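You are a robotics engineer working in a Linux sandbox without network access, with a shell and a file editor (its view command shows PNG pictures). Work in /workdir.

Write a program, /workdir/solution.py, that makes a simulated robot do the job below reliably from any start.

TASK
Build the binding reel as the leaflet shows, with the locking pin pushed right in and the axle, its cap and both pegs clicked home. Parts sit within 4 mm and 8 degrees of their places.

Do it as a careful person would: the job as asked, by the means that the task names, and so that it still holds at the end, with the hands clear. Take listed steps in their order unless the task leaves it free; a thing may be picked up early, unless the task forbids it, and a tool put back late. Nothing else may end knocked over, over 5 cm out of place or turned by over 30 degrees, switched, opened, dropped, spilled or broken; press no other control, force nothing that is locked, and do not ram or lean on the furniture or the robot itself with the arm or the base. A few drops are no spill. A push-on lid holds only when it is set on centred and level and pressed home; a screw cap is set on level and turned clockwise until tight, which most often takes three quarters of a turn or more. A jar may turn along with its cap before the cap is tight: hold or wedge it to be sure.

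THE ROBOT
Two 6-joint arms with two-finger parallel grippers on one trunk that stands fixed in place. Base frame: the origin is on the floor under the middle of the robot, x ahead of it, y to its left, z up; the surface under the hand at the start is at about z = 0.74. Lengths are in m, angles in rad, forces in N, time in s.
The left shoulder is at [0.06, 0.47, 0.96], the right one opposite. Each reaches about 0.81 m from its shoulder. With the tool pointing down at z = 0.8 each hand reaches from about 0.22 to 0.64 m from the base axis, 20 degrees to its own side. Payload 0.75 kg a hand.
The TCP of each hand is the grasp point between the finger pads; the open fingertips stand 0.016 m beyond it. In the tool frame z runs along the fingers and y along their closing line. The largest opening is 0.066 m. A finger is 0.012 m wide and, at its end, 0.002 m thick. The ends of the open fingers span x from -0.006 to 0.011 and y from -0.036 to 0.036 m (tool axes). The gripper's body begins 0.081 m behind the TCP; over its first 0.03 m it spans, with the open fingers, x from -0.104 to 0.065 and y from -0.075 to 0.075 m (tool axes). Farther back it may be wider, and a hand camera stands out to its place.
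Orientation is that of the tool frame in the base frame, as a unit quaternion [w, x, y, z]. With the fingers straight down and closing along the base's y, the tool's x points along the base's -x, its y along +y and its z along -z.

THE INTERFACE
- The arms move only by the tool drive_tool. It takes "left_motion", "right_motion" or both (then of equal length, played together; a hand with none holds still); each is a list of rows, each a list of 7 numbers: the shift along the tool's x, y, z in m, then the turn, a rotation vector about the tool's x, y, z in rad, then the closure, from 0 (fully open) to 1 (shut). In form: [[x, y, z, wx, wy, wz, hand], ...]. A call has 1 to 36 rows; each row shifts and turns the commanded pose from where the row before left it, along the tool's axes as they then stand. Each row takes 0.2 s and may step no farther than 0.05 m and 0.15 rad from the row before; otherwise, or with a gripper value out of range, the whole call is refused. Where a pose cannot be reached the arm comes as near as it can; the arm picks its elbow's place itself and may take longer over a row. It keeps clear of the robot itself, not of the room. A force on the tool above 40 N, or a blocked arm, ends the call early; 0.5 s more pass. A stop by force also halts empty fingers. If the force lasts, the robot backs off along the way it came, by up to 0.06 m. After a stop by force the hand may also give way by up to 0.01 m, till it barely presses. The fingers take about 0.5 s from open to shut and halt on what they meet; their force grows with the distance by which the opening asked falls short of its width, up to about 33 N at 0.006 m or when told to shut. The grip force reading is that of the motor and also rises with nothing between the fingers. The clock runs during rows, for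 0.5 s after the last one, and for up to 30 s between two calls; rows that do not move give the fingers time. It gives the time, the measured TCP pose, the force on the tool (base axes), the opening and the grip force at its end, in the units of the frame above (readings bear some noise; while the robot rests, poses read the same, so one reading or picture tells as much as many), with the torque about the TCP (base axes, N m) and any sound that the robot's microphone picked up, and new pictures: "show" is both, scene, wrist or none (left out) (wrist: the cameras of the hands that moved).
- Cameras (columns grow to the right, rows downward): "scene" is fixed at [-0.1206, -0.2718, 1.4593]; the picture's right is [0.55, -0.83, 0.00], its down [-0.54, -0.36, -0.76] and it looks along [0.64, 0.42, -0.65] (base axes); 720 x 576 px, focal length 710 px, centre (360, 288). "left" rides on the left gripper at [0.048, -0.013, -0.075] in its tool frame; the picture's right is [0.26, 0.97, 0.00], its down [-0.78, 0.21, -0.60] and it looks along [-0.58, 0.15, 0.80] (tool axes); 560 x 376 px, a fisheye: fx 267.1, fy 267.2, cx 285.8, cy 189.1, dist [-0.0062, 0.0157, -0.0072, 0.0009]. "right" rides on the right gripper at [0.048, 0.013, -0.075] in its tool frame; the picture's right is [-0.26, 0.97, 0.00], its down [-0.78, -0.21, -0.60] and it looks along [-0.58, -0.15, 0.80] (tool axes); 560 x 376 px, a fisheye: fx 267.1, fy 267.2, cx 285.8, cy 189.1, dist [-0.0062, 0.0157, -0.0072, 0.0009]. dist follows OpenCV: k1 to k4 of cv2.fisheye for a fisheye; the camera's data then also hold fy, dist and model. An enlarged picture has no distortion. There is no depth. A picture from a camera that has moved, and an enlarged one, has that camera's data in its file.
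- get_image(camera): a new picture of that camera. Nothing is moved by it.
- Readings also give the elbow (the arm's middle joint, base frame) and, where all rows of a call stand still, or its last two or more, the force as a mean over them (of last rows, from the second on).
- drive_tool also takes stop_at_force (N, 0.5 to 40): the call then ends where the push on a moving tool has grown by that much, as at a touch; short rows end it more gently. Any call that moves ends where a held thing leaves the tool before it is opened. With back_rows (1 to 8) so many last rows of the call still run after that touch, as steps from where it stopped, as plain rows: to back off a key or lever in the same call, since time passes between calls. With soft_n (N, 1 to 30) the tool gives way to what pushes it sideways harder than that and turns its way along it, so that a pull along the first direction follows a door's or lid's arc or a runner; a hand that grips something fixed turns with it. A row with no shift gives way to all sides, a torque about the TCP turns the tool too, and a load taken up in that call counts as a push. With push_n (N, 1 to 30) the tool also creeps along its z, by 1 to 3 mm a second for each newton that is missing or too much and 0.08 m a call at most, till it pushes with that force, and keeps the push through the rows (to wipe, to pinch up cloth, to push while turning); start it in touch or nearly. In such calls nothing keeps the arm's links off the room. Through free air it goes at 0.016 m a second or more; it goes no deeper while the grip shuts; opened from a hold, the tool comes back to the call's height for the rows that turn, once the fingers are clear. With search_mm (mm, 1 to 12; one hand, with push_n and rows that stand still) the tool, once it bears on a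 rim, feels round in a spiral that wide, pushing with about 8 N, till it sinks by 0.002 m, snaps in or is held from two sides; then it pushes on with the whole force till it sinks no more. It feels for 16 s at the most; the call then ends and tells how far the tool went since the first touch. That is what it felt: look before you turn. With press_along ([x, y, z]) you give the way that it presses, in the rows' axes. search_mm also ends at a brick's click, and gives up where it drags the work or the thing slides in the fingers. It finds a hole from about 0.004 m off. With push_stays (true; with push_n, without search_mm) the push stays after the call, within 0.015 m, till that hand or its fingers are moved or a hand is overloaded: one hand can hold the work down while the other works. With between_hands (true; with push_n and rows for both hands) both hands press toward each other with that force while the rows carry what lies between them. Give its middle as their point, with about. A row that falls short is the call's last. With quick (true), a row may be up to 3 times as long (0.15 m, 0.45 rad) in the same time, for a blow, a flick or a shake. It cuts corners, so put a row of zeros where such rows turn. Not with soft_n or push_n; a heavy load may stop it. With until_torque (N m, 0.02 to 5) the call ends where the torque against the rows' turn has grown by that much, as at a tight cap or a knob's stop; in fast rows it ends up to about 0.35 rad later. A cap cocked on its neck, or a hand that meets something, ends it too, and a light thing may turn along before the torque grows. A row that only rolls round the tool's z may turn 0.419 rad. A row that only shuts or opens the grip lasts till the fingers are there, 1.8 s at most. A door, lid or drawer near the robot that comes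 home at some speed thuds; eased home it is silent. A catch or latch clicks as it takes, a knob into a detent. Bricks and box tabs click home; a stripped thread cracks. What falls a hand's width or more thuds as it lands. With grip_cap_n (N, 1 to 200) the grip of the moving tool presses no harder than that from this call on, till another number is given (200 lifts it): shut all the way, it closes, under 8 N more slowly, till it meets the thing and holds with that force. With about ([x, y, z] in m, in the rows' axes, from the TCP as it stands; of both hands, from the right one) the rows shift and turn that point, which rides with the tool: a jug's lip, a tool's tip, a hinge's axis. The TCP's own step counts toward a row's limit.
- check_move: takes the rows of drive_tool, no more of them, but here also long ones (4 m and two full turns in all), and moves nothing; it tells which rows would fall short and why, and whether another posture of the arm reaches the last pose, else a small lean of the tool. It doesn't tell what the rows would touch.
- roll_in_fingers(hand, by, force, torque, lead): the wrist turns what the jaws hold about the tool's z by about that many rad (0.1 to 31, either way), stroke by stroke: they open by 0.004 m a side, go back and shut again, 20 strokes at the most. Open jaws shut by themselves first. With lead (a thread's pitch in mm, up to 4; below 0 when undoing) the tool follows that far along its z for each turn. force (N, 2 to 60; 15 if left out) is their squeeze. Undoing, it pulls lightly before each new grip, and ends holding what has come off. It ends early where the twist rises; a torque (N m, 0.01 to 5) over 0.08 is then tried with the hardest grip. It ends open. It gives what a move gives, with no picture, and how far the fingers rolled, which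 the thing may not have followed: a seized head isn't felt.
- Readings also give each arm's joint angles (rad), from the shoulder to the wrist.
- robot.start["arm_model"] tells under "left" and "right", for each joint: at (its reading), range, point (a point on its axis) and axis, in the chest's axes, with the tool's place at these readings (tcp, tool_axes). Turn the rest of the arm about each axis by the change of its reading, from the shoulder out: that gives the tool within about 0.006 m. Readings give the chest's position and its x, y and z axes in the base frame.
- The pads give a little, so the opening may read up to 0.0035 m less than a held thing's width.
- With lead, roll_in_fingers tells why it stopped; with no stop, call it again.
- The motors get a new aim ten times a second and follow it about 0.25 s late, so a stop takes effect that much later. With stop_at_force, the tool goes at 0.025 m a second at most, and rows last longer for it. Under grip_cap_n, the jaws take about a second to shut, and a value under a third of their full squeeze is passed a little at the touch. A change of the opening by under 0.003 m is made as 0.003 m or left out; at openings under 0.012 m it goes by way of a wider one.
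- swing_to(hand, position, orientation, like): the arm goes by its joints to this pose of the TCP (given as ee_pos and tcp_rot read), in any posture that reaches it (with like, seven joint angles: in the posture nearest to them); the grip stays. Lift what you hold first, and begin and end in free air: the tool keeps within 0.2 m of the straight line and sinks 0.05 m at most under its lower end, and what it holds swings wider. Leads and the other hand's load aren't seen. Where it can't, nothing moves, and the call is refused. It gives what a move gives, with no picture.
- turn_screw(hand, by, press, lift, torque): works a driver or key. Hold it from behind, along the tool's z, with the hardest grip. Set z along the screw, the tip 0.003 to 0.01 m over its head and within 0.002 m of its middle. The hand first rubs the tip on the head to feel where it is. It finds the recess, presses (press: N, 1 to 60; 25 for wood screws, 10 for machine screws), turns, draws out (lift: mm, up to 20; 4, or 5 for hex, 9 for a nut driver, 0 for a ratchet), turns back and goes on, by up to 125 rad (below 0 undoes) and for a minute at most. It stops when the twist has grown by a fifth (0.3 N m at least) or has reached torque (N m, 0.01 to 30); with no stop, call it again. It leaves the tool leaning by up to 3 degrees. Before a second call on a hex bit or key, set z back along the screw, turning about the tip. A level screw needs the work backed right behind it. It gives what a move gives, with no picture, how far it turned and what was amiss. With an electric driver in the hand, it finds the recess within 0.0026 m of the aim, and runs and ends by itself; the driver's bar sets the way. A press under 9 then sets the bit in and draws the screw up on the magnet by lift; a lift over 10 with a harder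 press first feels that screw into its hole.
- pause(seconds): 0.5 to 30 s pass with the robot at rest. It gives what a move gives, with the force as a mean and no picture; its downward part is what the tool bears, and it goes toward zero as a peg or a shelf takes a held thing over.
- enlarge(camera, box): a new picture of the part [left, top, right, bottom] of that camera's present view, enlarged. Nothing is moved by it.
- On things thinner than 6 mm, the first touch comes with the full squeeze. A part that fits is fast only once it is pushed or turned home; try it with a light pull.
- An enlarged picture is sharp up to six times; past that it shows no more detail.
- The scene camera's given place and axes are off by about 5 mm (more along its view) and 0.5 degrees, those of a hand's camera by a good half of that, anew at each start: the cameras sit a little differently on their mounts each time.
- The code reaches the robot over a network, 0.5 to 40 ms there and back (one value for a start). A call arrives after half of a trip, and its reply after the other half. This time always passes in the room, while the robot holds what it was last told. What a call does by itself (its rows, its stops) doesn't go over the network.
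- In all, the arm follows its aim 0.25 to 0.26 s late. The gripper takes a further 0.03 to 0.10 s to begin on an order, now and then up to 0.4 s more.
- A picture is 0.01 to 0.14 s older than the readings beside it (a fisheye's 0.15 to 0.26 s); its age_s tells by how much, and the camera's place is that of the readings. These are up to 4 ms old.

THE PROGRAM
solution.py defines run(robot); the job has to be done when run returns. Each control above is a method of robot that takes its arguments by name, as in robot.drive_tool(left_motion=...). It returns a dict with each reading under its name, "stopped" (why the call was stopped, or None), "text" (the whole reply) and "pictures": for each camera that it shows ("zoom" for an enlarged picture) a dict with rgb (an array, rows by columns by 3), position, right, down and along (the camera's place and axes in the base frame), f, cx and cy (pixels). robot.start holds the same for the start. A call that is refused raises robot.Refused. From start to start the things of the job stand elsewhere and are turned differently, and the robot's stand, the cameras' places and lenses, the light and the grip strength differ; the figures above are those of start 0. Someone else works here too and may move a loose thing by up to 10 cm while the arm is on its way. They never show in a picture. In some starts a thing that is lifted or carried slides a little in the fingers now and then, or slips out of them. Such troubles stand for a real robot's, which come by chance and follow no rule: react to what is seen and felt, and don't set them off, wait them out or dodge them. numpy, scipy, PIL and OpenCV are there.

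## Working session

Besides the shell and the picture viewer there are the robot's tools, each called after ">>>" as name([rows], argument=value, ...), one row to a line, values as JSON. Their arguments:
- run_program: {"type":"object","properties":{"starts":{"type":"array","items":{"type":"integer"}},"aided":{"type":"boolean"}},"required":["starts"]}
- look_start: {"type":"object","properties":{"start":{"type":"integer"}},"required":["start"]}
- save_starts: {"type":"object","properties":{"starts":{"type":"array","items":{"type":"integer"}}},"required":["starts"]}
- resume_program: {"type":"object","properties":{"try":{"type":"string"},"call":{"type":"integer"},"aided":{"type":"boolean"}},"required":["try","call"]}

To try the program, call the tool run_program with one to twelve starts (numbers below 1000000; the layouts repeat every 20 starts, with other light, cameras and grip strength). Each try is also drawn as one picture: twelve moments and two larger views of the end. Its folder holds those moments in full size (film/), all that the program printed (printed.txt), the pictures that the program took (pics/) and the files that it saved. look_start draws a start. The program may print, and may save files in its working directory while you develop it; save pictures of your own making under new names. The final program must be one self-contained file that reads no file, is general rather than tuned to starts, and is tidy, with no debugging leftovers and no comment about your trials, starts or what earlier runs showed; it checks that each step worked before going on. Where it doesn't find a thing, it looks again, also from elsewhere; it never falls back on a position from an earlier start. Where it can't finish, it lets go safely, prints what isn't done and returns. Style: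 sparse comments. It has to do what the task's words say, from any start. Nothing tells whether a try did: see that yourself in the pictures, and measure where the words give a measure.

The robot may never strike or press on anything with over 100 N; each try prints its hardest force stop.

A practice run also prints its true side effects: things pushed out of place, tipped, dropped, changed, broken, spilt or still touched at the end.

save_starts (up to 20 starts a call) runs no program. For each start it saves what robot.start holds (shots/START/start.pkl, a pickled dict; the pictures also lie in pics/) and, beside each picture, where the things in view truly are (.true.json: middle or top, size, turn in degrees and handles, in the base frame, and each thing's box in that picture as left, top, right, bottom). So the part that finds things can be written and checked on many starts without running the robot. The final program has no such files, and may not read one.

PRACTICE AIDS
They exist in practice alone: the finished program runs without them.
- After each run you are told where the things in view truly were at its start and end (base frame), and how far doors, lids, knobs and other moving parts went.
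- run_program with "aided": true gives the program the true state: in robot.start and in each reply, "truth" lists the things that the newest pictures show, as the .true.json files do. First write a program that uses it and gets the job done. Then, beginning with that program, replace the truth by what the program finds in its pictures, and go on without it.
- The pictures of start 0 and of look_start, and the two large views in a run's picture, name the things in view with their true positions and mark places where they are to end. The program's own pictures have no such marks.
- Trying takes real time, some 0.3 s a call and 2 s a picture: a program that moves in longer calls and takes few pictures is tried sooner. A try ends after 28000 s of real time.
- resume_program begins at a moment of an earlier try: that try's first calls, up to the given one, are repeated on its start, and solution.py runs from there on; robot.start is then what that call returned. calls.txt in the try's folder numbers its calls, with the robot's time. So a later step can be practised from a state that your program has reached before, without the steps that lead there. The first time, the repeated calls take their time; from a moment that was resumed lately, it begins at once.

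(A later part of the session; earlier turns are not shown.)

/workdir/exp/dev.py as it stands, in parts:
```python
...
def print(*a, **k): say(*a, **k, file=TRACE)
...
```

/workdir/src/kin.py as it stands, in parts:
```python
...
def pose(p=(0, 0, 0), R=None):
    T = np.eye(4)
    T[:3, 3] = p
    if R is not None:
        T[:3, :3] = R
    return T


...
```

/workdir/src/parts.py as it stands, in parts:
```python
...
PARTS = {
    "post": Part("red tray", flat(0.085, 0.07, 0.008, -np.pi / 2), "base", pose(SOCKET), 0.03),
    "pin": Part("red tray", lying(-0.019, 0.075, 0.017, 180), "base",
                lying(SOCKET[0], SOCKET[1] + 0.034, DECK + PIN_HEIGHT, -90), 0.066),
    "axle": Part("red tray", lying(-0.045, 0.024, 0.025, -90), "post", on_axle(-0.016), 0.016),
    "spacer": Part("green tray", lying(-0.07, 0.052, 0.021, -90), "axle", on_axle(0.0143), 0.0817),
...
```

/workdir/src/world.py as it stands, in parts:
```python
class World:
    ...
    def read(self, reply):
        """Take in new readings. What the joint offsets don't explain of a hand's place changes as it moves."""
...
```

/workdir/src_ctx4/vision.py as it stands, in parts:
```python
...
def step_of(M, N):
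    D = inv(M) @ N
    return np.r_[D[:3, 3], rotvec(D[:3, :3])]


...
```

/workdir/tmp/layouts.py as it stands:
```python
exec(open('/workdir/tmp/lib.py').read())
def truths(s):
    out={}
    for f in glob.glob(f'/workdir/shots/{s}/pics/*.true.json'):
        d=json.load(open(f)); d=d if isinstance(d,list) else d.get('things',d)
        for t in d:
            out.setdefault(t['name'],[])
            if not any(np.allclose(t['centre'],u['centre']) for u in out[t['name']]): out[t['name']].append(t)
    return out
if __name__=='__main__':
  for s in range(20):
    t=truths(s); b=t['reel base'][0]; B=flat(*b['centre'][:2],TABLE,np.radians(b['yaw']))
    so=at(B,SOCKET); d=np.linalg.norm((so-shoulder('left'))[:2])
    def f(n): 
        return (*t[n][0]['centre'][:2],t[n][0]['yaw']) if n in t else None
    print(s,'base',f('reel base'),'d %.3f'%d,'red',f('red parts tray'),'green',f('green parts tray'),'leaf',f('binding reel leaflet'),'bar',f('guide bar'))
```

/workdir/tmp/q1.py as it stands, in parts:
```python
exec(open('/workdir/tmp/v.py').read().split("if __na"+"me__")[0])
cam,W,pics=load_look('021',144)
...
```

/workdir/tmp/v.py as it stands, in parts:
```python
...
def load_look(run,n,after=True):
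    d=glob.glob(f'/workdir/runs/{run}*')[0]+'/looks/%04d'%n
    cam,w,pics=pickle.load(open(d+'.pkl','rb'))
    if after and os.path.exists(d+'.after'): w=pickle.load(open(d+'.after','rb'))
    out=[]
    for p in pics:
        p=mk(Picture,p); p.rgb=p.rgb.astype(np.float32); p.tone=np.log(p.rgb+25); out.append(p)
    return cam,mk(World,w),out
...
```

```bash
cd /workdir; tail -n 50 tmp/mon.txt | awk 'NR%6==0'; for s in 20 21 22 24 27 32; do echo "--- $s"; grep -E "^==|Trying|SEARCH|TRUE" runs/037_start$s/trace.txt | cut -c1-150 | head -60; done
```

```text
14:23:38 2.44 2.02 1.69 3/150 6377 926
14:29:38 1.87 1.88 1.72 1/146 6424 822
14:35:38 0.82 1.35 1.54 2/141 6461 694
14:41:38 0.83 1.00 1.31 2/139 6510 582
14:47:38 0.60 0.73 1.08 1/134 6556 581
14:53:38 0.35 0.62 0.92 2/134 6593 581
14:59:39 0.47 0.64 0.85 2/135 6630 578
15:05:39 0.24 0.55 0.77 1/127 6678 340
--- 20
SEARCH green tray (0.45, -0.1)
SEARCH red tray (0.45, 0.5)
SEARCH base (0.45, 0.2)
SEARCH bar [0.49 0.54 0.75]
== survey call 48 t 120.6 real 277 cpu 49
Trying again: the base didn't slide as expected.
SEARCH base [0.44 0.22 0.77]
== slid call 178 t 366.1 real 781 cpu 88
  TRUE post age 0 [ 0.18  0.78 -0.  ] tilt 90 base [0.453, 0.129, 0.766] 174.0
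== post call 225 t 427.1 real 938 cpu 95
  TRUE pin age 0 [1.12 0.83 0.  ] tilt 90 base [0.453, 0.129, 0.766] 174.0
== pin call 302 t 514.5 real 1157 cpu 103
  TRUE axle age 0 [ 2.53  0.04 -1.  ] tilt 91 base [0.453, 0.128, 0.766] 174.0
== axle call 375 t 607.8 real 1385 cpu 110
  TRUE spacer age 0 [ 2.15 -0.27 -1.  ] tilt 92 base [0.453, 0.128, 0.766] 174.0
== spacer call 449 t 690.6 real 1550 cpu 118
  TRUE plain disc age 0 [ 1.19 -0.11 -1.  ] tilt 92 base [0.453, 0.128, 0.766] 174.0
== plain disc call 558 t 801.0 real 1777 cpu 133
  TRUE roll age 0 [20.39 -0.02 -2.  ] tilt 91 base [0.453, 0.128, 0.766] 174.0
== roll call 634 t 879.6 real 1949 cpu 145
  TRUE crank disc age 0 [ 2.52 -0.44 -3.  ] tilt 91 base [0.453, 0.128, 0.766] 174.0
== crank disc call 695 t 954.2 real 2208 cpu 159
  TRUE cap age 0 [ 54.72  65.61 136.  ] tilt 61 base [0.453, 0.128, 0.766] 174.0
== cap call 1168 t 2418.7 real 6057 cpu 1306
== end call 1168 t 2418.7 real 6057 cpu 1306
--- 21
SEARCH green tray (0.45, -0.1)
SEARCH red tray (0.45, 0.5)
SEARCH base (0.45, 0.2)
SEARCH bar [0.46 0.5  0.75]
== survey call 46 t 112.8 real 260 cpu 50
== slid call 158 t 324.2 real 689 cpu 93
  TRUE post age 0 [-0.23  0.09 -0.  ] tilt 90 base [0.406, 0.11, 0.766] 175.0
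== post call 295 t 469.7 real 1090 cpu 111
  TRUE pin age 0 [0.55 0.13 0.  ] tilt 90 base [0.406, 0.11, 0.766] 175.0
== pin call 389 t 583.9 real 1359 cpu 119
  TRUE axle age 0 [ 1.93  0.46 -1.  ] tilt 91 base [0.406, 0.11, 0.766] 175.0
== axle call 443 t 649.3 real 1502 cpu 126
  TRUE spacer age 0 [ 2.53  0.63 -1.  ] tilt 91 base [0.406, 0.11, 0.766] 175.0
== spacer call 520 t 728.2 real 1659 cpu 134
  TRUE plain disc age 0 [ 1.58  0.59 -1.  ] tilt 92 base [0.406, 0.11, 0.766] 175.0
== plain disc call 581 t 793.3 real 1799 cpu 144
  TRUE roll age 0 [16.79 -0.35 -2.  ] tilt 91 base [0.407, 0.11, 0.766] 175.0
== roll call 636 t 860.5 real 1942 cpu 150
  TRUE crank disc age 0 [ 2.81  0.31 -3.  ] tilt 91 base [0.407, 0.11, 0.766] 175.0
== crank disc call 716 t 943.6 real 2230 cpu 162
Trying again: the right arm was stopped: stopped in row 20 (right hand): the held thing left the tool; the commanded pose is now the measured one.
SEARCH cap [0.37 0.05 1.01]
Trying again: the fingers missed the cap.
Trying again: the fingers missed the cap.
  TRUE cap age 0 [ 23.37  38.44 141.  ] tilt 99 base [0.407, 0.11, 0.766] 175.0
== cap call 888 t 1469.7 real 3738 cpu 549
== end call 888 t 1469.7 real 3738 cpu 549
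--- 22
SEARCH green tray (0.45, -0.1)
SEARCH red tray (0.45, 0.5)
SEARCH base (0.45, 0.2)
SEARCH bar [0.45 0.5  0.75]
== survey call 49 t 118.7 real 278 cpu 51
== slid call 71 t 157.6 real 363 cpu 59
  TRUE post age 0 [-0.69 -0.58 -0.  ] tilt 90 base [0.394, 0.129, 0.766] 176.0
== post call 117 t 208.9 real 510 cpu 64
  TRUE pin age 0 [-0.06 -0.55  0.  ] tilt 90 base [0.394, 0.129, 0.766] 176.0
== pin call 201 t 305.4 real 723 cpu 73
  TRUE axle age 0 [ 1.4  -0.08 -1.  ] tilt 91 base [0.394, 0.129, 0.766] 176.0
== axle call 317 t 429.9 real 1085 cpu 88
  TRUE spacer age 0 [ 1.01  0.38 -1.  ] tilt 91 base [0.394, 0.129, 0.766] 176.0
== spacer call 398 t 536.2 real 1346 cpu 101
  TRUE plain disc age 0 [ 1.05  0.22 -1.  ] tilt 92 base [0.394, 0.129, 0.766] 176.0
== plain disc call 480 t 624.7 real 1531 cpu 113
  TRUE roll age 0 [20.17 -0.05 -2.  ] tilt 91 base [0.394, 0.129, 0.766] 176.0
== roll call 541 t 683.3 real 1659 cpu 120
  TRUE crank disc age 0 [ 1.13  0.92 -3.  ] tilt 91 base [0.394, 0.129, 0.766] 176.0
== crank disc call 595 t 740.1 real 1784 cpu 128
Trying again: the left hand can't reach that far.
Trying again: the left hand can't reach that far.
  TRUE cap age 0 [ 51.68 637.15 165.  ] tilt 88 base [0.394, 0.129, 0.766] 176.0
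== cap call 925 t 1794.0 real 4578 cpu 875
== end call 925 t 1794.0 real 4578 cpu 875
--- 24
SEARCH green tray (0.45, -0.1)
SEARCH red tray (0.45, 0.5)
SEARCH base (0.45, 0.2)
SEARCH bar [0.49 0.54 0.75]
== survey call 57 t 149.1 real 317 cpu 65
== slid call 216 t 441.5 real 875 cpu 109
  TRUE post age 0 [ 0.67  0.5  -0.  ] tilt 90 base [0.454, 0.146, 0.766] 173.0
== post call 264 t 495.1 real 1006 cpu 114
  TRUE pin age 0 [0.77 0.44 0.  ] tilt 90 base [0.454, 0.146, 0.766] 173.0
== pin call 366 t 602.0 real 1270 cpu 124
  TRUE axle age 0 [ 3.15 -0.35 -1.  ] tilt 91 base [0.454, 0.146, 0.766] 173.0
== axle call 455 t 718.4 real 1493 cpu 133
  TRUE spacer age 0 [ 2.65 -0.06 -1.  ] tilt 91 base [0.454, 0.146, 0.766] 173.0
== spacer call 513 t 785.2 real 1615 cpu 139
  TRUE plain disc age 0 [ 2.68  0.41 -1.  ] tilt 89 base [0.454, 0.146, 0.766] 173.0
== plain disc call 585 t 860.0 real 1760 cpu 152
  TRUE roll age 0 [22.   0.2 -2. ] tilt 91 base [0.454, 0.146, 0.766] 173.0
== roll call 638 t 919.7 real 1882 cpu 161
  TRUE crank disc age 0 [ 3.14 -0.08 -3.  ] tilt 91 base [0.454, 0.146, 0.766] 173.0
== crank disc call 709 t 995.1 real 2134 cpu 172
Trying again: the left arm was stopped: stopped in row 6 (left hand): the arm was blocked; the commanded pose is now the measured one.
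  TRUE cap age 0 [ 47.88  85.28 147.  ] tilt 58 base [0.454, 0.146, 0.766] 173.0
== cap call 1181 t 2484.8 real 5818 cpu 1262
== end call 1181 t 2484.8 real 5818 cpu 1262
--- 27
SEARCH green tray (0.45, -0.1)
SEARCH red tray (0.45, 0.5)
SEARCH base (0.45, 0.2)
SEARCH bar [0.48 0.55 0.75]
== survey call 49 t 112.6 real 239 cpu 45
== slid call 152 t 308.4 real 605 cpu 77
  TRUE post age 0 [-0.6  -1.31 -0.  ] tilt 90 base [0.455, 0.131, 0.766] 174.0
== post call 283 t 453.9 real 981 cpu 93
  TRUE pin age 0 [ 0.23 -0.27  0.  ] tilt 90 base [0.455, 0.131, 0.766] 174.0
== pin call 363 t 550.4 real 1224 cpu 101
  TRUE axle age 0 [ 1.54 -0.06 -1.  ] tilt 91 base [0.455, 0.131, 0.766] 174.0
== axle call 421 t 625.8 real 1378 cpu 108
  TRUE spacer age 0 [ 2.15 -0.27 -1.  ] tilt 91 base [0.455, 0.131, 0.766] 174.0
== spacer call 500 t 715.5 real 1549 cpu 117
  TRUE plain disc age 0 [ 2.29 -1.   -1.  ] tilt 91 base [0.455, 0.131, 0.766] 174.0
== plain disc call 560 t 785.5 real 1685 cpu 129
  TRUE roll age 0 [22.38  0.19 -2.  ] tilt 91 base [0.455, 0.131, 0.766] 174.0
== roll call 614 t 848.2 real 1802 cpu 138
  TRUE crank disc age 0 [ 2.42  0.56 -3.  ] tilt 91 base [0.455, 0.131, 0.766] 174.0
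== crank disc call 668 t 912.2 real 1983 cpu 149
Trying again: the left arm was stopped: stopped in row 16 (left hand): the held thing left the tool; the commanded pose is now the measured one.
SEARCH cap [0.37 0.11 0.98]
Trying again: the cap lies where the fingers can't take it.
Trying again: the cap lies where the fingers can't take it.
  TRUE cap age 0 [-34.9   -0.12 -86.  ] tilt 90 base [0.455, 0.131, 0.766] 174.0
== cap call 943 t 1760.8 real 4195 cpu 765
== end call 943 t 1760.8 real 4195 cpu 765
--- 32
SEARCH green tray (0.45, -0.1)
SEARCH red tray (0.45, 0.5)
SEARCH base (0.45, 0.2)
SEARCH bar [0.5  0.59 0.75]
== survey call 52 t 123.9 real 278 cpu 49
Trying again: the base isn't where it was.
SEARCH base [0.49 0.31 0.77]
== end call 399 t 740.6 real 1493 cpu 137
```

```bash
cd /workdir && for s in 20 27; do echo "--- $s"; awk '/== crank/{f=1} f' runs/037_start$s/trace.txt | cut -c1-190 | head -34; done; for s in 21 22 24; do echo "--- $s"; awk '/== crank/{f=1} f' runs/037_start$s/trace.txt | grep -E "^(fetch|place)" | head -8 | cut -c1-190; done
```

```text
--- 20
== crank disc call 695 t 954.2 real 2208 cpu 159
fetch cap from green tray right 0.0 [-0.  0. -1.]
 #702 r: green tray 0.71/219 1.4mm 0.3d; cap 0.58/453 1.4mm 0.3d; cap 0.58/454 1.4mm 0.3d
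  trim 0.9607254955560293
  gap 0.0266 off [-0.39  0.42  0.43 -0.18 -0.26  0.04]
 #709 r: cap 0.56/474 0.6mm 0.7d; cap 0.56/473 0.6mm 0.7d
  in hand [-0.49 -0.06  0.78 -0.22  0.27  0.04]
place cap -0.07 [ 0.07  0.64 -0.77]
fetch cap from right left 0.0 [-0.02 -0.76 -0.64]
 #716 r: cap 0.56/468 0.5mm 0.2d; cap 0.56/468 0.5mm 0.2d; cap 0.56/468 0.5mm 0.2d
 #719 l: cap 0.41/362 2.5mm 0.4d; cap 0.42/362 2.6mm 0.6d; cap 0.42/367 2.4mm 0.9d
  trim 0.9991488539647798
  gap 0.0266 off [-0.84 -0.13 -0.77 -0.01 -0.48  0.23]
 #728 l: cap 0.49/453 1.9mm 0.8d; cap 0.49/450 2.0mm 1.0d; cap 0.48/442 1.9mm 1.3d
  in hand [-0.09  0.91  1.95  0.14 -0.58  0.01]
place cap -0.12 [ 0.99 -0.12  0.01]
fetch cap from left right 0.0 [ 0.72  0.23 -0.66]
 #735 l: cap 0.55/492 0.6mm 0.4d; cap 0.55/492 0.7mm 0.4d; cap 0.55/491 0.7mm 0.3d
 #738 r: cap 0.46/370 1.9mm 1.8d; cap 0.46/371 1.9mm 1.9d; cap 0.47/371 1.9mm 1.9d
  trim 0.8409172461006958
  gap 0.0266 off [ 0.09  0.25  0.79  0.54 -0.08 -0.14]
 #747 r: cap 0.48/467 0.8mm 0.5d; cap 0.48/469 0.8mm 0.5d; cap 0.48/469 0.8mm 0.5d
  in hand [ 1.39  0.03  0.39 -0.01  0.52  0.08]
place cap -0.06 [0.13 0.98 0.17]
fetch cap from right left 0.0 [ 0.85 -0.17 -0.49]
 #754 r: cap 0.56/518 0.5mm 0.4d; cap 0.55/523 0.4mm 0.3d; cap 0.55/522 0.4mm 0.3d
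 #757 l: cap 0.44/381 3.1mm 0.8d; cap 0.43/384 3.1mm 1.3d; cap 0.45/377 0.7mm 4.7d
  trim 0.9986362796670554
  gap 0.0266 off [-0.26  0.08 -0.29  0.1  -0.45  0.04]
 #765 l: cap 0.52/471 0.4mm 0.3d; cap 0.53/474 0.5mm 0.2d; cap 0.53/471 0.4mm 0.2d
  in hand [-0.06  0.65 -0.67  0.47 -0.32 -0.  ]
place cap -0.13 [ 0.99 -0.13  0.01]
fetch cap from left right 0.0 [ 0.71  0.23 -0.66]
 #772 l: cap 0.55/488 0.6mm 1.0d; cap 0.55/487 0.5mm 1.0d; cap 0.55/487 0.5mm 1.0d
--- 27
== crank disc call 668 t 912.2 real 1983 cpu 149
fetch cap from green tray right 0.0 [-0. -0. -1.]
 #675 r: green tray 0.57/180 1.8mm 0.3d; green tray 0.60/189 2.4mm 0.4d; cap 0.52/418 1.7mm 0.2d; cap 0.52/418 1.7mm 0.2d; cap 0.52/418 1.7mm 0.2d
  trim 0.9499625954073208
  gap 0.0267 off [-0.59  0.02 -0.08  0.09 -0.19 -0.03]
 #684 r: cap 0.51/442 0.8mm 1.0d; cap 0.51/441 0.8mm 1.0d; cap 0.51/440 0.8mm 1.0d
  in hand [-0.08 -0.01  1.14 -0.05  0.68 -0.01]
place cap -0.06 [ 0.05  0.64 -0.76]
fetch cap from right left 0.0 [-0.02 -0.76 -0.65]
 #691 r: cap 0.49/415 2.2mm 0.2d; cap 0.49/415 2.2mm 0.2d; cap 0.49/414 2.3mm 0.2d
 #694 l: cap 0.39/363 2.7mm 1.0d; cap 0.38/363 2.7mm 1.8d; cap 0.39/367 2.7mm 1.7d
  trim 0.9454514981845527
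  gap 0.0267 off [-0.17  1.04 -0.15  0.59 -0.3   0.57]
 #704 l: cap 0.48/449 1.4mm 1.6d; cap 0.48/443 1.4mm 1.8d; cap 0.47/439 1.5mm 1.8d
  in hand [ 0.11  0.36  1.89 -0.07 -1.48  0.04]
place cap -0.11 [ 0.99 -0.12 -0.02]
fetch cap from left right 0.0 [ 0.72  0.22 -0.66]
 #711 l: cap 0.57/490 6.6mm 6.9d; cap 0.58/486 6.6mm 6.9d
 #714 r: cap 0.42/348 1.5mm 2.1d; cap 0.44/352 1.5mm 2.2d; cap 0.44/351 1.5mm 2.2d
  trim 0.968940008785637
  gap 0.0267 off [-0.99  0.24 -0.23  0.72 -0.09 -0.21]
 #723 r: cap 0.43/430 0.6mm 1.1d; cap 0.43/430 0.6mm 1.1d; cap 0.43/430 0.6mm 1.1d
  in hand [-0.36  0.06 -1.03  0.22  0.95  0.08]
place cap -0.06 [0.12 0.98 0.18]
fetch cap from right left 0.0 [ 0.85 -0.17 -0.5 ]
 #730 r: cap 0.54/507 0.6mm 0.4d; cap 0.54/508 0.6mm 0.4d; cap 0.54/508 0.6mm 0.4d
 #733 l: cap 0.46/395 2.4mm 0.6d; cap 0.46/397 2.6mm 1.1d; cap 0.45/393 2.4mm 0.7d
  trim 0.8823330241596028
  gap 0.0267 off [-0.67 -0.09 -0.45  0.46  0.18  0.04]
 #744 l: cap 0.54/480 0.4mm 1.0d; cap 0.53/478 0.4mm 1.1d; cap 0.53/479 0.4mm 1.1d
  in hand [ 0.12  0.49 -0.7  -0.07 -0.98  0.  ]
place cap -0.11 [ 0.99 -0.11 -0.01]
fetch cap from left right 0.0 [ 0.71  0.22 -0.67]
 #751 l: cap 0.54/483 0.6mm 1.1d; cap 0.55/490 0.5mm 0.3d; cap 0.55/496 0.5mm 0.3d
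--- 21
fetch cap from green tray right 0.0 [-0.  0. -1.]
place cap -0.05 [ 0.04  0.34 -0.94]
fetch cap from right left 0.0 [ 0.5  -0.28 -0.82]
place cap -0.12 [ 0.99 -0.12 -0.  ]
fetch cap from left right 0.0 [ 0.71  0.24 -0.66]
place cap -0.04 [ 0.11  0.86 -0.5 ]
fetch cap from right left 0.0 [ 0.86 -0.17 -0.48]
place cap -0.11 [ 0.99 -0.13 -0.02]
--- 22
fetch cap from green tray right 0.0 [ 0. -0. -1.]
place cap -0.07 [0.05 0.98 0.17]
fetch cap from right left 0.0 [ 0.51 -0.29 -0.81]
place cap -0.1 [ 1.   -0.06 -0.02]
fetch cap from left right 0.0 [ 0.71  0.24 -0.66]
place cap -0.06 [0.08 0.98 0.17]
fetch cap from right left 0.0 [ 0.86 -0.17 -0.49]
place cap -0.09 [ 1.   -0.08 -0.03]
--- 24
fetch cap from green tray right 0.0 [-0.  0. -1.]
place cap -0.07 [0.13 0.98 0.17]
fetch cap from right left 0.0 [-0.02 -0.76 -0.65]
place cap -0.12 [ 0.99 -0.11  0.01]
fetch cap from left right 0.0 [ 0.96  0.08 -0.26]
place cap -0.06 [0.13 0.99 0.  ]
fetch cap from right left 0.0 [ 0.86 -0.18 -0.49]
place cap -0.11 [ 0.99 -0.13 -0.01]
```

```bash
cd /workdir && awk '/== roll/{f=1} /== crank/{f=0} f' runs/037_start20/trace.txt | cut -c1-210; cat > tmp/c1.py <<'E'
exec(open('/workdir/tmp/v.py').read().split("if __na"+"me__")[0])
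cam,W,pics=load_look('037_start20',702)
for n,p in PARTS.items(): print(n,W.parent[n],step_of(W.pose('base')@p.place,W.pose(n))*np.repeat([1e3,57.3],3))
E
python3 tmp/c1.py
```

```text
== roll call 634 t 879.6 real 1949 cpu 145
fetch crank disc from green tray right 0.6 [ 0.34  0.01 -0.94]
 #640 r: green tray 0.61/290 1.9mm 0.5d; green tray 0.60/287 2.1mm 0.5d; crank disc 0.72/548 0.5mm 0.0d
  trim 0.7430718777166684
  gap 0.0072 off [-0.67  0.01  0.2  -0.08  0.27  0.14]
 #647 r: crank disc 0.76/487 0.9mm 0.4d
  in hand [ 0.81 -0.56 -0.17 -0.07  0.21 -0.11]
place crank disc 0.5 [ 0.07  0.64 -0.77]
 #651 r: post 0.79/27 1.1mm 0.2d; axle 0.57/38 0.6mm 0.1d; axle 0.57/39 0.4mm 0.6d; crank disc 0.66/451 0.6mm 0.2d; crank disc 0.66/449 0.6mm 0.2d
 #655 s: post 0.38/27 0.3mm 0.0d; post 0.39/27 0.2mm 0.8d; post 0.35/26 0.4mm 2.0d; axle -; crank disc 0.80/249 0.7mm 0.3d
 #658 r: post 0.98/55 0.5mm 0.4d; axle 0.70/50 0.3mm 0.2d; crank disc 0.61/425 0.3mm 0.1d; crank disc 0.61/423 0.4mm 0.1d
 #662 l: post 0.85/88 1.2mm 0.3d; axle 0.67/62 0.7mm 0.2d; crank disc 0.76/376 0.9mm 0.8d
 #665 s: post -; axle -; crank disc 0.77/196 0.2mm 0.1d
 #668 r: post 1.00/53 0.5mm 0.2d; axle 0.63/47 0.2mm 0.2d; axle 0.67/47 0.2mm 0.4d; crank disc 0.62/427 0.5mm 0.3d; crank disc 0.62/424 0.6mm 0.4d
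  miss [ 2.02 -4.08  0.97] [-0.23  0.22 -0.17] ['left', 'right']
  trim 0.4877065736626862
  press 23.7 0.5 off [-0.55  0.39 21.55] F [-3.1   3.    3.28] 
  press 17.7 1.5 off [-0.92  0.71 14.01] F [-4.11  2.77  3.78] 
 #683 r: post 0.99/88 0.8mm 0.3d; axle 0.39/17 0.3mm 0.0d; axle 0.36/17 0.3mm 1.3d; axle 0.42/18 0.3mm 3.1d; crank disc 0.63/340 0.3mm 0.1d; crank disc 0.63/338 0.3mm 0.1d
  engaged [-0.91  0.22 13.88]
  press 8.9 1.5 off [-1.23  0.65  3.98] F [-4.08  2.02  4.62] 
  press 0.0 1.5 off [-0.29 -0.76 -2.51] F [-5.45  2.08  6.48] 
  press -5.5 3 off [ 0.51 -3.04 -5.05] F [-6.51  0.85  6.41] 
 #692 r: post 0.92/159 2.5mm 0.8d; axle 0.28/20 0.6mm 1.8d; axle 0.31/23 0.6mm 2.1d; axle 0.30/20 1.0mm 2.1d; crank disc 0.54/409 1.7mm 0.6d; crank disc 0.54/408 1.7mm 0.6d; crank disc 0.54/408 1.8mm 0.6d
 #695 s: post -; axle -; crank disc 0.81/179 0.8mm 0.1d
  proud 0.2491692386932809 [-0.07  0.08  0.25 -0.04 -0.11  0.  ] False
  TRUE crank disc age 0 [ 2.52 -0.44 -3.  ] tilt 91 base [0.453, 0.128, 0.766] 174.0
post base [-0.76 -0.02 -0.82 -0.02  1.7   0.07]
pin base [-0.01  0.08  0.37 -0.48 -0.32  0.  ]
axle post [ 0.27 -0.15  2.74 -0.68  1.47 -0.03]
spacer axle [ 1.44  0.43  2.46 -1.84  2.16 -0.02]
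plain disc axle [ 2.02  0.3   2.17 -3.73  2.37  0.01]
roll axle [ 3.28  0.84 21.68 -0.78  1.57 -0.03]
crank disc axle [ 2.31  0.91  2.95 -0.73  1.35 -0.03]
cap green tray [ 99.95 261.03  -3.32 -97.56  -0.17   0.15]
first peg red tray [ -44.98 -343.79   -1.04   -0.     -0.1  -173.52]
second peg red tray [-103.77 -284.17   -1.11   -0.     -0.1  -173.52]
bar None [ -20.39 -367.29  -42.9    -0.31   -1.12   98.79]
```

```bash
cd /workdir && awk '/== survey/{f=1} f' runs/037_start32/trace.txt | grep -vE "^ #" | cut -c1-170 | head -100
```

```text
== survey call 52 t 123.9 real 278 cpu 49
base off [39.47 78.23 85.09] -1.0 -1.0
Trying again: the base isn't where it was.
SEARCH base [0.49 0.31 0.77]
base off [123.77  49.95  91.42] -1.0 0.09
  shove left [-0.13-0.06j  0.98-0.2j   0.03+0.j  ] [-0.08 -0.36 -0.93] end [-1.77 10.46 -3.91] [4.5, 11.5, -3.3]
  miss [-0.22  4.69 -1.15] of 8.0
base off [138.97  46.16  91.18] -1.0 0.15
  shove left [ 0.13-0.06j -0.98-0.2j   0.04+0.j  ] [ 0.33  0.04 -0.94] end [-6.19 -6.85  0.61] [0.1, -12.2, 0.4]
  miss [6.88 1.47 1.12] of -13.0
base off [118.77  60.99  86.23] -1.0 0.09
  shove left [-0.13-0.06j  0.98-0.2j   0.03+0.j  ] [ 0.19 -0.43 -0.88] end [-2.53  9.2  -2.2 ] [4.4, 11.3, -2.6]
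  miss [-0.46  5.48 -0.87] of 8.0
base off [117.    37.04  93.25] -1.0 0.09
  shove left [-0.13-0.06j  1.  +0.j    0.01+0.j  ] [-0.01 -0.37 -0.93] end [-0.37  1.82 -2.23] [5.4, 11.5, -1.8]
  miss [1.67 0.28 0.84] of 3.0
base off [117.11  23.65  96.78] -1.0 0.09
  shove left [ 0.13-0.02j -0.98-0.2j   0.06+0.j  ] [ 0.57  0.07 -0.82] end [-8.73 -8.62 -1.35] [-1.5, -13.7, 2.6]
  miss [10.34  1.08 -1.51] of -10.0
base off [108.89  72.85  85.38] -1.0 0.09
  shove left [-0.13-0.02j  0.98-0.2j   0.04+0.j  ] [ 0.18 -0.43 -0.88] end [ -8.23 -11.21  -4.65] [5.6, 6.4, -2.4]
  miss [11.96  7.17  0.68] of 7.0
base off [102.17  19.89  92.9 ] -1.0 0.09
  shove left [ 0.13-0.06j -0.98-0.2j   0.06+0.j  ] [ 0.33 -0.01 -0.94] end [-8.13 -5.28  0.56] [-5.8, -13.7, 2.3]
  miss [4.82 2.43 0.07] of -19.0
base off [103.94  74.46  73.86] -1.0 0.09
  shove left [-0.13+0.02j  0.98-0.2j   0.03+0.j  ] [ 0.17 -0.33 -0.93] end [-2.36  8.48 -1.51] [9.1, 11.1, 0.4]
  miss [-1.16  1.47 -0.15] of 1.0
base off [92.6  53.03 74.27] -1.0 0.08
  shove left [ 0.13+0.02j -0.98-0.2j   0.03+0.j  ] [ 0.59  0.21 -0.78] end [-9.46 -4.06 -5.02] [-1.6, -14.5, -2.8]
  miss [0.73 3.55 0.83] of -1.0
base off [100.63  75.76  74.55] -1.0 0.08
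  shove left [-0.13+0.06j  0.98-0.2j   0.03+0.j  ] [ 0.27 -0.19 -0.94] end [-0.46 13.28 -1.25] [14.1, 9.7, -4.0]
  miss [-3.93 -0.21  0.91] of -3.0
base off [88.84 58.54 72.39] -1.0 0.09
  shove left [-0.13+0.02j  0.98-0.2j   0.01+0.j  ] [ 0.16 -0.34 -0.93] end [-3.69  1.72 -2.54] [10.9, 7.9, -1.5]
  miss [ 0.95  0.38 -0.13] of 0.0
base off [81.96 47.67 72.52] -1.0 0.09
  shove left [ 0.13-0.06j -0.98-0.2j   0.03+0.j  ] [ 0.4   0.25 -0.88] end [-7.1  -5.12 -1.2 ] [-2.7, -13.4, -1.5]
  miss [-0.3   3.68  0.82] of -8.0
base off [92.18 70.62 65.25] -1.0 0.08
  shove left [-0.13+0.06j  1.  +0.j    0.03+0.j  ] [ 0.38 -0.45 -0.81] end [ 1.66 17.31 -1.96] [11.5, 9.4, -2.6]
  miss [0.07 0.3  1.66] of -6.0
base off [78.91 48.75 61.4 ] -1.0 0.08
  shove left [ 0.13+0.02j -0.98-0.2j   0.03+0.j  ] [ 0.42  0.2  -0.88] end [-9.36 -3.3  -6.02] [-3.3, -13.1, -2.5]
  miss [0.37 5.22 1.04] of -1.0
base off [92.91 68.98 61.72] -1.0 0.08
  shove left [-0.13+0.02j  0.98+0.2j   0.03+0.j  ] [ 0.22 -0.3  -0.93] end [-0.08 13.61 -0.83] [10.8, 12.1, 0.3]
  miss [-0.94 -0.91  1.67] of -4.0
base off [82.19 47.48 59.46] -1.0 0.08
  shove left [ 0.13-0.06j -0.98+0.2j   0.01+0.j  ] [ 0.28  0.24 -0.93] end [-0.22 -0.06 -1.96] [-5.3, -11.6, -2.0]
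  miss [-2.22 -2.44 -1.88] of -2.0
base off [90.46 59.22 55.96] -1.0 0.08
  shove left [-0.13+0.02j  0.98-0.2j   0.03+0.j  ] [ 0.21 -0.26 -0.94] end [-2.53  8.51 -3.75] [12.0, 7.6, -1.0]
  miss [-0.78 -0.29  1.01] of 0.0
base off [71.7  44.26 57.42] -1.0 0.08
  shove left [ 0.13-0.02j -0.98-0.2j   0.01+0.j  ] [ 0.44  0.17 -0.88] end [-6.03  3.01 -4.74] [-5.7, -11.9, -3.3]
  miss [-2.77  1.87  0.11] of -2.0
base off [80.31 56.36 55.45] -1.0 0.08
  shove left [ 0.02+0.09j -0.2 -0.98j  0.01+0.j  ] [ 0.26  0.2  -0.94] end [-5.71 -2.46 -2.19] [10.9, -13.0, 0.0]
  miss [-0.26 -3.33 -1.78] of 0.0
base off [71.31 68.02 53.71] -1.0 0.08
  shove left [-0.13+0.06j  0.98+0.2j   0.04+0.j  ] [ 0.35 -0.47 -0.81] end [ 4.6  25.5  -1.77] [8.5, 11.1, 1.1]
  miss [ 3.06 -0.2   2.35] of -13.0
base off [42.95 32.52 35.8 ] -1.0 -1.0
  shove left [0.06+0.09j 0.  -1.j   0.04+0.j  ] [ 0.48  0.31 -0.82] end [-2.67  0.32  0.89] [5.6, -11.8, 0.6]
  miss [-1.27  4.18 -3.16] of -9.0
base off [23.73 64.83 23.6 ] -1.0 -1.0
  shove left [-0.11-0.09j  0.2 +0.98j  0.06+0.j  ] [ 0.02 -0.37 -0.93] end [-2.82 12.24 -5.86] [-6.4, 9.2, 1.4]
  miss [-7.55 -8.9  -2.35] of -19.0
base off [34.24 14.01  1.79] -1.0 -1.0
  shove left [ 0.13-0.02j -0.98+0.2j   0.03+0.j  ] [ 0.39  0.25 -0.88] end [-5.28 -8.44 -0.02] [-15.7, 2.1, 2.2]
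  miss [-0.5  -4.87 -1.45] of 0.0
base off [59.48 15.25  0.83] -1.0 -1.0
  shove left [-0.02-0.09j  0.2 +0.98j  0.01+0.j  ] [-0.06 -0.37 -0.93] end [-2.41  0.37 -2.41] [2.2, 9.7, -0.6]
  miss [-2.8   5.1  -0.27] of -0.0
base off [60.46 -1.94  0.33] -1.0 -1.0
  shove left [-0.02+0.09j  0.2 -0.98j  0.01+0.j  ] [ 0.56  0.13 -0.82] end [-4.53  1.82 -4.18] [4.0, -12.9, -2.4]
  miss [ 1.32 -1.16 -1.04] of 0.0
base off [56.19 11.11 -0.39] -1.0 -1.0
  shove left [-0.06+0.09j  0.  -1.j    0.01+0.j  ] [ 0.33  0.01 -0.94] end [-4.78 -3.28  0.47] [3.2, -12.6, 2.4]
  miss [ 1.99 -0.02 -0.4 ] of 3.0
base off [53.79 23.2   1.86] -1.0 -1.0
  shove left [-0.02-0.09j  0.  +1.j    0.01+0.j  ] [ 0.02 -0.37 -0.93] end [-1.65  3.4  -1.95] [-4.6, 11.2, 1.3]
  miss [-0.73  1.75  0.49] of -1.0
base off [54.75  9.79  1.6 ] -1.0 -1.0
  shove left [ 0.02+0.09j -0.2 -0.98j  0.01+0.j  ] [ 0.59  0.22 -0.78] end [-4.02 -1.38 -0.19] [-1.3, -14.0, 2.5]
  miss [ 2.12 -0.45 -2.17] of -0.0
base off [54.19 22.34 -0.69] -1.0 -1.0
  shove left [0.06-0.09j 0.  +1.j   0.01+0.j  ] [ 0.01 -0.37 -0.93] end [-0.35  1.52 -0.16] [0.5, 7.2, -1.7]
  miss [0.16 1.44 0.99] of 2.0
Traceback (most recent call last):
  File "solution.py", line 2126, in run
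    try: _run(robot)
         ~~~~^^^^^^^
  File "solution.py", line 2007, in run
    job.slide_base()
    ~~~~~~~~~~~~~~^^
  File "solution.py", line 2106, in slide
    _slide(self); stamp(self, "slid")
```

```bash
cd /workdir && python3 - <<'E'
import pickle,collections
for s in (20,):
    log=pickle.load(open(f'runs/037_start{s}/log.pkl','rb'))
    log=[l for l in log if l[0]<=695]
    print(collections.Counter((l[1],l[2].get('camera')) for l in log))
E
awk '/== survey/{f=0} !f{print} /== survey/{exit}' runs/037_start20/trace.txt | cut -c1-200; awk '/== survey/{exit} {print}' runs/037_start24/trace.txt | cut -c1-200
```

```text
Counter({('drive_tool', None): 371, ('pause', None): 120, ('get_image', 'left'): 52, ('get_image', 'right'): 38, ('enlarge', 'right'): 32, ('enlarge', 'left'): 30, ('get_image', 'scene'): 30, ('enlarge', 'scene'): 22})
 #4 l: left 0.90/623 0.9mm 1.1d
 #8 r: right 0.88/626 2.8mm 1.0d
SEARCH green tray (0.45, -0.1)
 #12 find s green tray True 0.37/204 0.76/129 0.36/86 0.40/200 0.03/25 0.06/26 0.13/56 0.27/78 err [-6.75  7.05  0.  ]
 #16 r: 
 #18 find r green tray True 0.83/176 0.74/167 0.53/134 0.48/122 0.02/5 0.03/8 0.02/6 0.01/3 err [-3.68  1.63 -0.  ]
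SEARCH red tray (0.45, 0.5)
 #22 find s red tray True 0.96/379 0.91/363 0.52/212 0.50/211 0.29/116 0.07/31 0.05/29 0.03/19 err [ 3.35 -1.36 -0.01]
 #25 l: green tray -
 #27 find l red tray True 0.89/212 0.87/221 0.69/164 0.65/139 0.04/13 0.03/10 0.02/8 0.05/12 err [ 2.07 -1.65 -0.01]
SEARCH base (0.45, 0.2)
 #30 find s base True 0.96/318 0.69/224 0.39/137 0.33/110 0.14/50 0.35/107 0.26/88 0.20/66 err [ 0.08 -2.82 -0.83]
 #33 l: red tray 0.89/178 2.5mm 0.3d; green tray -
 #36 find l base True 0.59/377 0.97/603 0.45/178 0.43/244 0.04/51 0.06/73 0.07/71 0.04/49 err [ 1.55 -1.25 -0.76]
SEARCH bar [0.49 0.54 0.75]
 #39 find s bar True 0.98/79 0.98/79 0.59/38 0.64/26 0.72/24 0.40/26 0.43/29 0.43/29 err [ 2.51 -2.85  0.99]
 #42 l: base -; red tray 0.69/213 2.8mm 1.1d; green tray -
 #45 find l bar True 0.91/381 0.91/380 0.58/182 0.32/91 0.10/39 0.05/25 0.17/95 0.06/37 err [ 2.72 -2.72 -0.22]
 #48 s: base 0.96/318 0.6mm 0.1d; red tray 0.98/384 1.4mm 0.2d; green tray 0.76/135 1.1mm 0.6d
== survey call 48 t 120.6 real 277 cpu 49
 #4 l: left 0.90/612 7.8mm 1.0d
 #8 r: right 0.83/566 2.5mm 0.8d
SEARCH green tray (0.45, -0.1)
 #12 find s green tray True 0.73/186 0.69/175 0.20/63 0.01/8 0.24/88 0.14/62 0.22/88 0.00/3 err [ 4.24 -8.21 -0.01]
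 #16 r: 
 #18 find r green tray True 0.98/204 0.98/210 0.65/156 0.02/7 0.47/104 0.02/8 0.01/5 0.01/4 err [ 4.23 -8.16 -0.02]
SEARCH red tray (0.45, 0.5)
 #22 find s red tray True 0.86/213 0.85/217 0.55/131 0.58/140 0.11/36 0.08/46 0.19/52 0.19/49 err [ 9.67 -8.04 -0.03]
 #25 l: green tray -
 #27 find l red tray True 0.99/238 0.90/247 0.66/165 0.57/127 0.03/12 0.03/8 0.01/4 0.04/12 err [ 6.46 -6.68 -0.03]
SEARCH base (0.45, 0.2)
 #30 find s base True 0.68/223 0.96/291 0.29/114 0.30/116 0.34/107 0.39/127 0.37/63 0.40/88 err [ 4.53 -4.67 -0.79]
 #33 l: red tray 0.84/165 8.5mm 1.0d; green tray -
 #36 find l base True 0.64/389 0.98/643 0.05/49 0.13/113 0.34/216 0.31/189 0.15/130 0.20/157 err [ 2.4  -0.12 -0.72]
SEARCH bar [0.49 0.54 0.75]
 #39 find s bar True 0.55/33 0.52/32 0.46/33 0.45/32 0.42/30 0.39/28 0.38/29 0.36/30 err [-258.92  -38.09    6.96]
 #42 l: base -; red tray 0.99/191 3.0mm 0.2d; green tray -
 #45 find l bar False 0.15/75 0.24/74 0.16/81 0.16/78 0.08/32 0.04/27 0.31/126 0.17/54 err [-259.38  -37.43    6.88]
 #48 find l bar True - - 0.53/41 0.47/37 0.47/22 0.51/43 1.00/50 0.98/47 err [ 2.9  -1.04  2.43]
 #51 l: base 0.97/72 1.9mm 0.1d; red tray 0.85/339 1.3mm 0.4d; green tray -
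 #54 find l bar True 0.96/344 0.96/344 0.74/141 0.67/138 0.12/27 0.16/56 0.00/9 0.00/12 err [ 3.93 -1.24  2.01]
 #57 s: base 0.96/291 0.4mm 0.1d; red tray 0.81/199 1.4mm 0.3d; green tray 0.90/203 2.9mm 0.3d
```

```bash
cd /workdir && python3 tmp/layouts.py | sed 's/np.float64//g' | cut -c1-220; cat tmp/p2.py
```

```text
0 base (0.465, 0.23, -24.0) d 0.389 red None green (0.492, -0.13, -89.0) leaf None bar (0.524, 0.49, -90.0)
1 base (0.451, 0.174, 27.0) d 0.440 red None green (0.446, -0.156, -97.0) leaf None bar (0.468, 0.49, -17.0)
2 base (0.41, 0.207, 170.0) d 0.519 red None green (0.437, -0.151, -80.0) leaf None bar (0.442, 0.477, -109.0)
3 base (0.545, 0.229, 104.0) d 0.582 red None green (0.482, -0.108, -90.0) leaf None bar (0.511, 0.492, -95.0)
4 base (0.451, 0.225, -58.0) d 0.403 red None green (0.486, -0.104, -89.0) leaf None bar (0.524, 0.49, -90.0)
5 base (0.506, 0.109, 45.0) d 0.549 red None green (0.494, -0.19, -90.0) leaf None bar (0.513, 0.421, -129.0)
6 base (0.478, 0.187, 119.0) d 0.569 red None green (0.442, -0.143, -86.0) leaf None bar (0.441, 0.494, -104.0)
7 base (0.533, 0.214, -110.0) d 0.554 red None green (0.484, -0.134, -89.0) leaf None bar (0.51, 0.552, -86.0)
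8 base (0.428, 0.116, 142.0) d 0.593 red (0.436, 0.444, -92.0) green (0.444, -0.19, -90.0) leaf (0.76, 0.099, -76.0) bar (0.475, 0.457, 20.0)
9 base (0.434, 0.262, -86.0) d 0.410 red None green (0.441, -0.042, -91.0) leaf (0.748, 0.219, -81.0) bar (0.474, 0.588, -99.0)
10 base (0.426, 0.271, -59.0) d 0.364 red (0.394, 0.59, -90.0) green (0.387, -0.046, -93.0) leaf (0.7, 0.282, -89.0) bar (0.407, 0.606, -95.0)
11 base (0.456, 0.289, -78.0) d 0.413 red None green (0.428, -0.085, -98.0) leaf None bar (0.464, 0.584, -84.0)
12 base (0.483, 0.308, -94.0) d 0.458 red (0.494, 0.59, -90.0) green (0.488, -0.029, -88.0) leaf None bar (0.522, 0.561, -105.0)
13 base (0.411, 0.28, 105.0) d 0.444 red None green (0.444, -0.034, -97.0) leaf (0.724, 0.313, -91.0) bar (0.449, 0.566, 71.0)
14 base (0.404, 0.223, -16.0) d 0.341 red None green (0.446, -0.135, -82.0) leaf (0.759, 0.188, -92.0) bar (0.46, 0.576, 74.0)
15 base (0.477, 0.205, -156.0) d 0.559 red None green (0.481, -0.095, -95.0) leaf None bar (0.509, 0.511, -72.0)
16 base (0.479, 0.109, 133.0) d 0.631 red (0.444, 0.447, -104.0) green (0.43, -0.232, -90.0) leaf None bar (0.466, 0.434, 26.0)
17 base (0.46, 0.248, 152.0) d 0.538 red None green (0.493, -0.133, -82.0) leaf None bar (0.489, 0.493, -88.0)
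18 base (0.417, 0.146, -153.0) d 0.535 red None green (0.44, -0.146, -89.0) leaf (0.726, 0.15, -90.0) bar (0.447, 0.458, 85.0)
19 base (0.402, 0.217, -109.0) d 0.430 red None green (0.386, -0.118, -91.0) leaf None bar (0.43, 0.547, 62.0)
exec(open('/workdir/tmp/p1.py').read().split("if __name__")[0])
rng=np.random.default_rng(0)
for s in map(int,sys.argv[1:]):
    W=world_of(s); goal=base_station(W); out=[]; t=time.time(); rooms={h:Room(W,h) for h in SIDE}
    y0=np.degrees(wrap(yaw_of(W.pose('base'))-yaw_of(goal)))
    for i in range(20):
        B=W.pose('base')
        if distance(B,goal)<.035 and abs(wrap(yaw_of(B)-3.02))<.25 and station_rating(rooms,B)>min(station_rating(rooms,goal)-.12,.7): break
        sh,h,P=plan_shove(W,goal); k=0
        p,y=shoved(*planar(B),sh,rng.uniform(.85,1.15)); y+=rng.normal()*.03; out.append(f'{h[0]}{"*"*k}{np.degrees(wrap(y-yaw_of(B))):.0f}')
        W.local['base']=flat(p.real,p.imag,TABLE,y)
    print(s,'%.0f:'%y0,*out,'(%.0fs)'%(time.time()-t))
```

View /workdir/runs/037_start32/film.png

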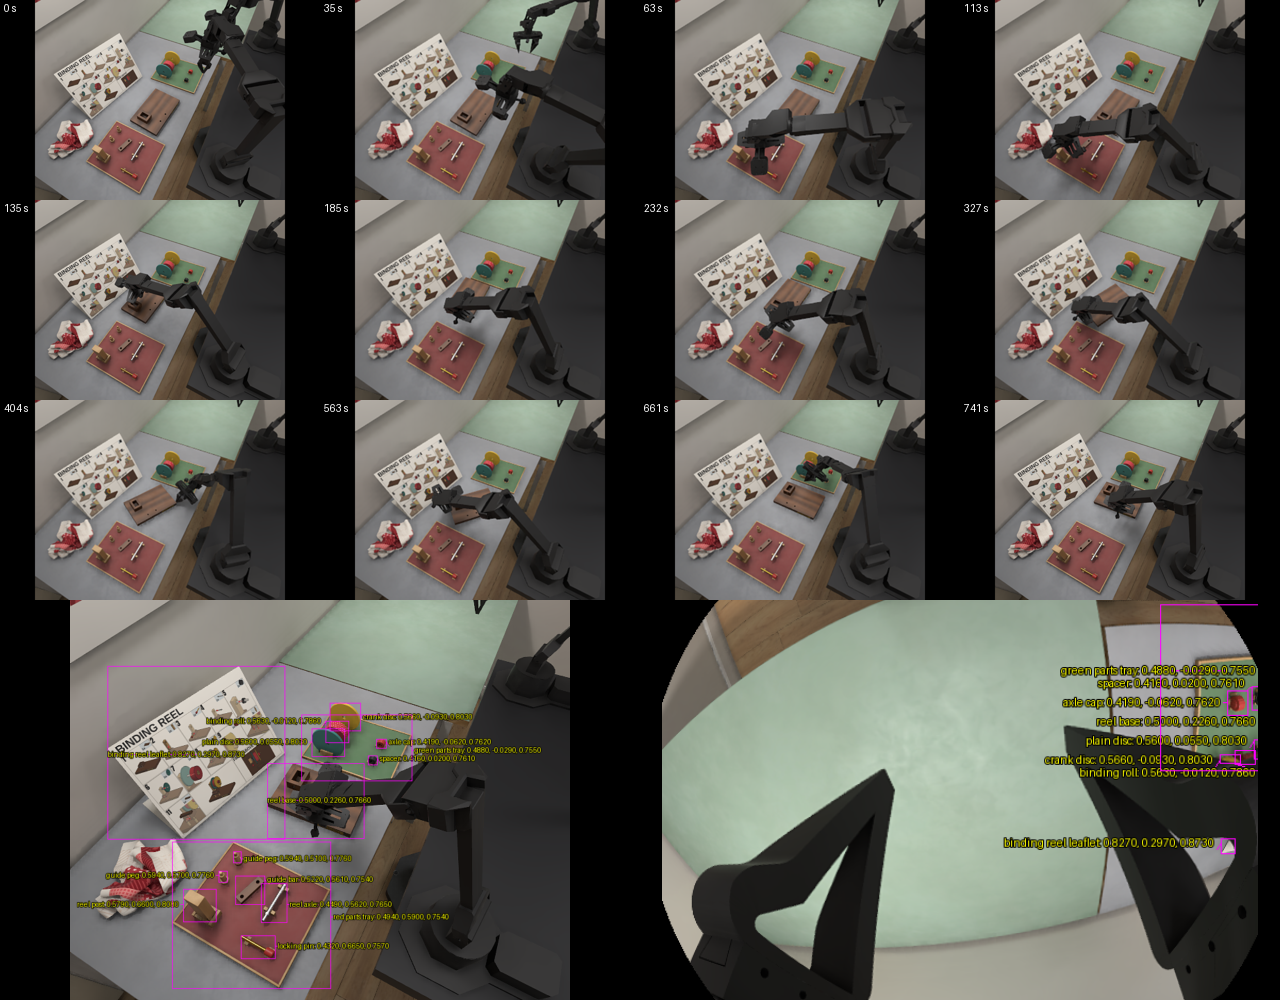

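```bash
cd /workdir && for s in 21; do awk '/== slid/{f=1} /== post/{f=0} f' runs/037_start$s/trace.txt | cut -c1-170; done
```

```text
== slid call 158 t 324.2 real 689 cpu 93
fetch post from red tray left 1.03 [ 0.26 -0.01 -0.97]
 #163 l: red tray 0.62/261 1.1mm 0.3d; red tray 0.67/299 1.4mm 0.4d; post 0.85/514 2.3mm 0.2d
  trim 1.169963943487146
  gap 0.023 off [-0.74 -0.77 -0.32  0.12  0.29 -0.37]
 #174 l: post 0.91/426 2.2mm 1.6d
  in hand [-0.13  1.97 -1.15  1.84  0.3  -0.02]
place post 0.74 [-0.02 -0.23 -0.97]
 #178 l: base 0.81/595 0.9mm 0.3d; post 0.84/793 0.2mm 0.2d
 #182 s: base 0.94/675 0.8mm 0.4d; post 0.76/330 2.6mm 0.9d
 #185 l: base 0.86/613 0.6mm 0.2d; post 0.84/596 1.1mm 0.4d
  miss [-3.13 -1.25  4.38] [-0.47  0.62  0.43] ['scene', 'left']
  trim 4.448790753340381
 #198 s: base 0.94/635 0.6mm 0.2d; post 0.76/339 2.6mm 0.3d
 #201 l: base 0.86/609 0.7mm 0.3d; post 0.83/594 1.1mm 0.4d
  miss [-0.67 -4.08 -0.54] [-0.4   0.71  0.09] ['scene', 'left']
  trim 4.1642604434151265
 #214 s: base 0.94/643 0.5mm 0.2d; post 0.78/342 1.8mm 0.5d
 #217 l: base 0.84/603 0.9mm 0.3d; post 0.83/594 1.0mm 0.5d
  miss [-2.1  -3.49  0.05] [-0.12  0.83  0.2 ] ['scene', 'left']
  trim 4.8817708900558365
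 #230 s: base 0.93/618 0.3mm 0.2d; post 0.77/341 2.1mm 0.5d
 #233 l: base 0.86/607 0.9mm 0.4d; post 0.82/593 1.0mm 0.4d
  miss [-2.24 -4.33 -1.87] [-0.33  0.4   0.08] ['scene', 'left']
  trim 1.1650823678774684
  press 30.6 0.5 off [-6.63 -5.79 31.73] F [ 1.7  -1.16  0.9 ] 
  press 28.6 1.5 off [-3.72 -3.69 30.39] F [-2.98  0.77  6.69] 
  press 21.5 2 off [-1.06  3.54 27.29] F [ 4.82 -1.29  6.91] 
  press 22.3 1.5 off [-0.72  3.23 27.28] F [ 5.6  -1.03  5.61] 
  press 25.3 2.0 off [-0.9   1.41 27.48] F [-2.08  1.95  7.29] W
  press 25.5 2.5 off [-0.8   0.15 27.03] F [ 5.63 -1.43  4.01] W
  press 25.0 3.0 off [-0.68  1.23 26.05] F [ 4.36 -1.83  6.71] W
 #256 r: base 0.39/374 12.6mm 2.9d; base 0.38/372 12.6mm 2.9d; base 0.60/562 23.4mm 2.9d; post 0.95/220 27.4mm 9.9d
 #259 s: base 0.91/649 2.6mm 0.1d; post 0.88/364 1.4mm 1.3d
 #262 l: base 0.86/492 1.5mm 0.6d; post 0.81/759 0.4mm 0.7d
  miss [ -2.59 -14.53   6.84] [-10.15  -0.07   0.19] ['right', 'scene', 'left']
  trim 0.582703957740765
 #268 r: base 0.78/645 0.6mm 0.2d; post 0.95/277 0.4mm 0.4d
 #271 s: base 0.92/631 0.2mm 0.1d; post 0.73/305 0.9mm 1.0d
 #274 l: base 0.87/531 0.8mm 0.2d; post 0.85/764 0.6mm 0.5d
  miss [-0.28  0.96  0.87] [ 0.28 -0.02  0.49] ['right', 'scene', 'left']
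  press 30.6 0.5 off [-3.4 -1.9 32.5] F [-1.34  0.38  1.  ] 
  press 28.6 1.5 off [ 0.1  -0.97 27.47] F [-7.86  4.48 -0.33] 
  press 21.5 2 off [ 1.   -1.04 21.34] F [ 2.97 -1.63  0.11] 
 #280 l: base 0.90/490 1.2mm 0.5d; post 0.86/497 1.2mm 1.1d
  engaged [ 0.  -0.2 20.7]
  press 15.7 1.5 off [ 0.35 -0.41 16.19] F [ 4.7  -1.96  0.72] 
  press 11.2 1.5 off [ 0.5  -0.52 11.54] F [-0.96  0.61  0.9 ] 
  press 6.5 1.5 off [0.42 0.18 6.85] F [-1.44  0.37 -0.  ] 
  press 1.8 1.5 off [-0.43  0.39  3.04] F [ 1.79 -0.93  1.51] 
  press 0.0 1.5 off [ 0.19 -0.34 -0.01] F [ 4.63 -2.17 -0.28] 
  press -3.0 3 off [-0.73  0.48 -0.51] F [-1.07  1.43 11.39] 
 #292 l: base 0.90/444 0.5mm 0.1d; post 0.96/396 0.3mm 0.6d
 #295 s: base 0.91/584 0.8mm 0.1d; post 0.75/458 0.9mm 0.6d
  proud -0.1687734035214425 [ 0.04 -0.32 -0.17  0.24  0.06  0.2 ] False
  TRUE post age 0 [-0.23  0.09 -0.  ] tilt 90 base [0.406, 0.11, 0.766] 175.0
```

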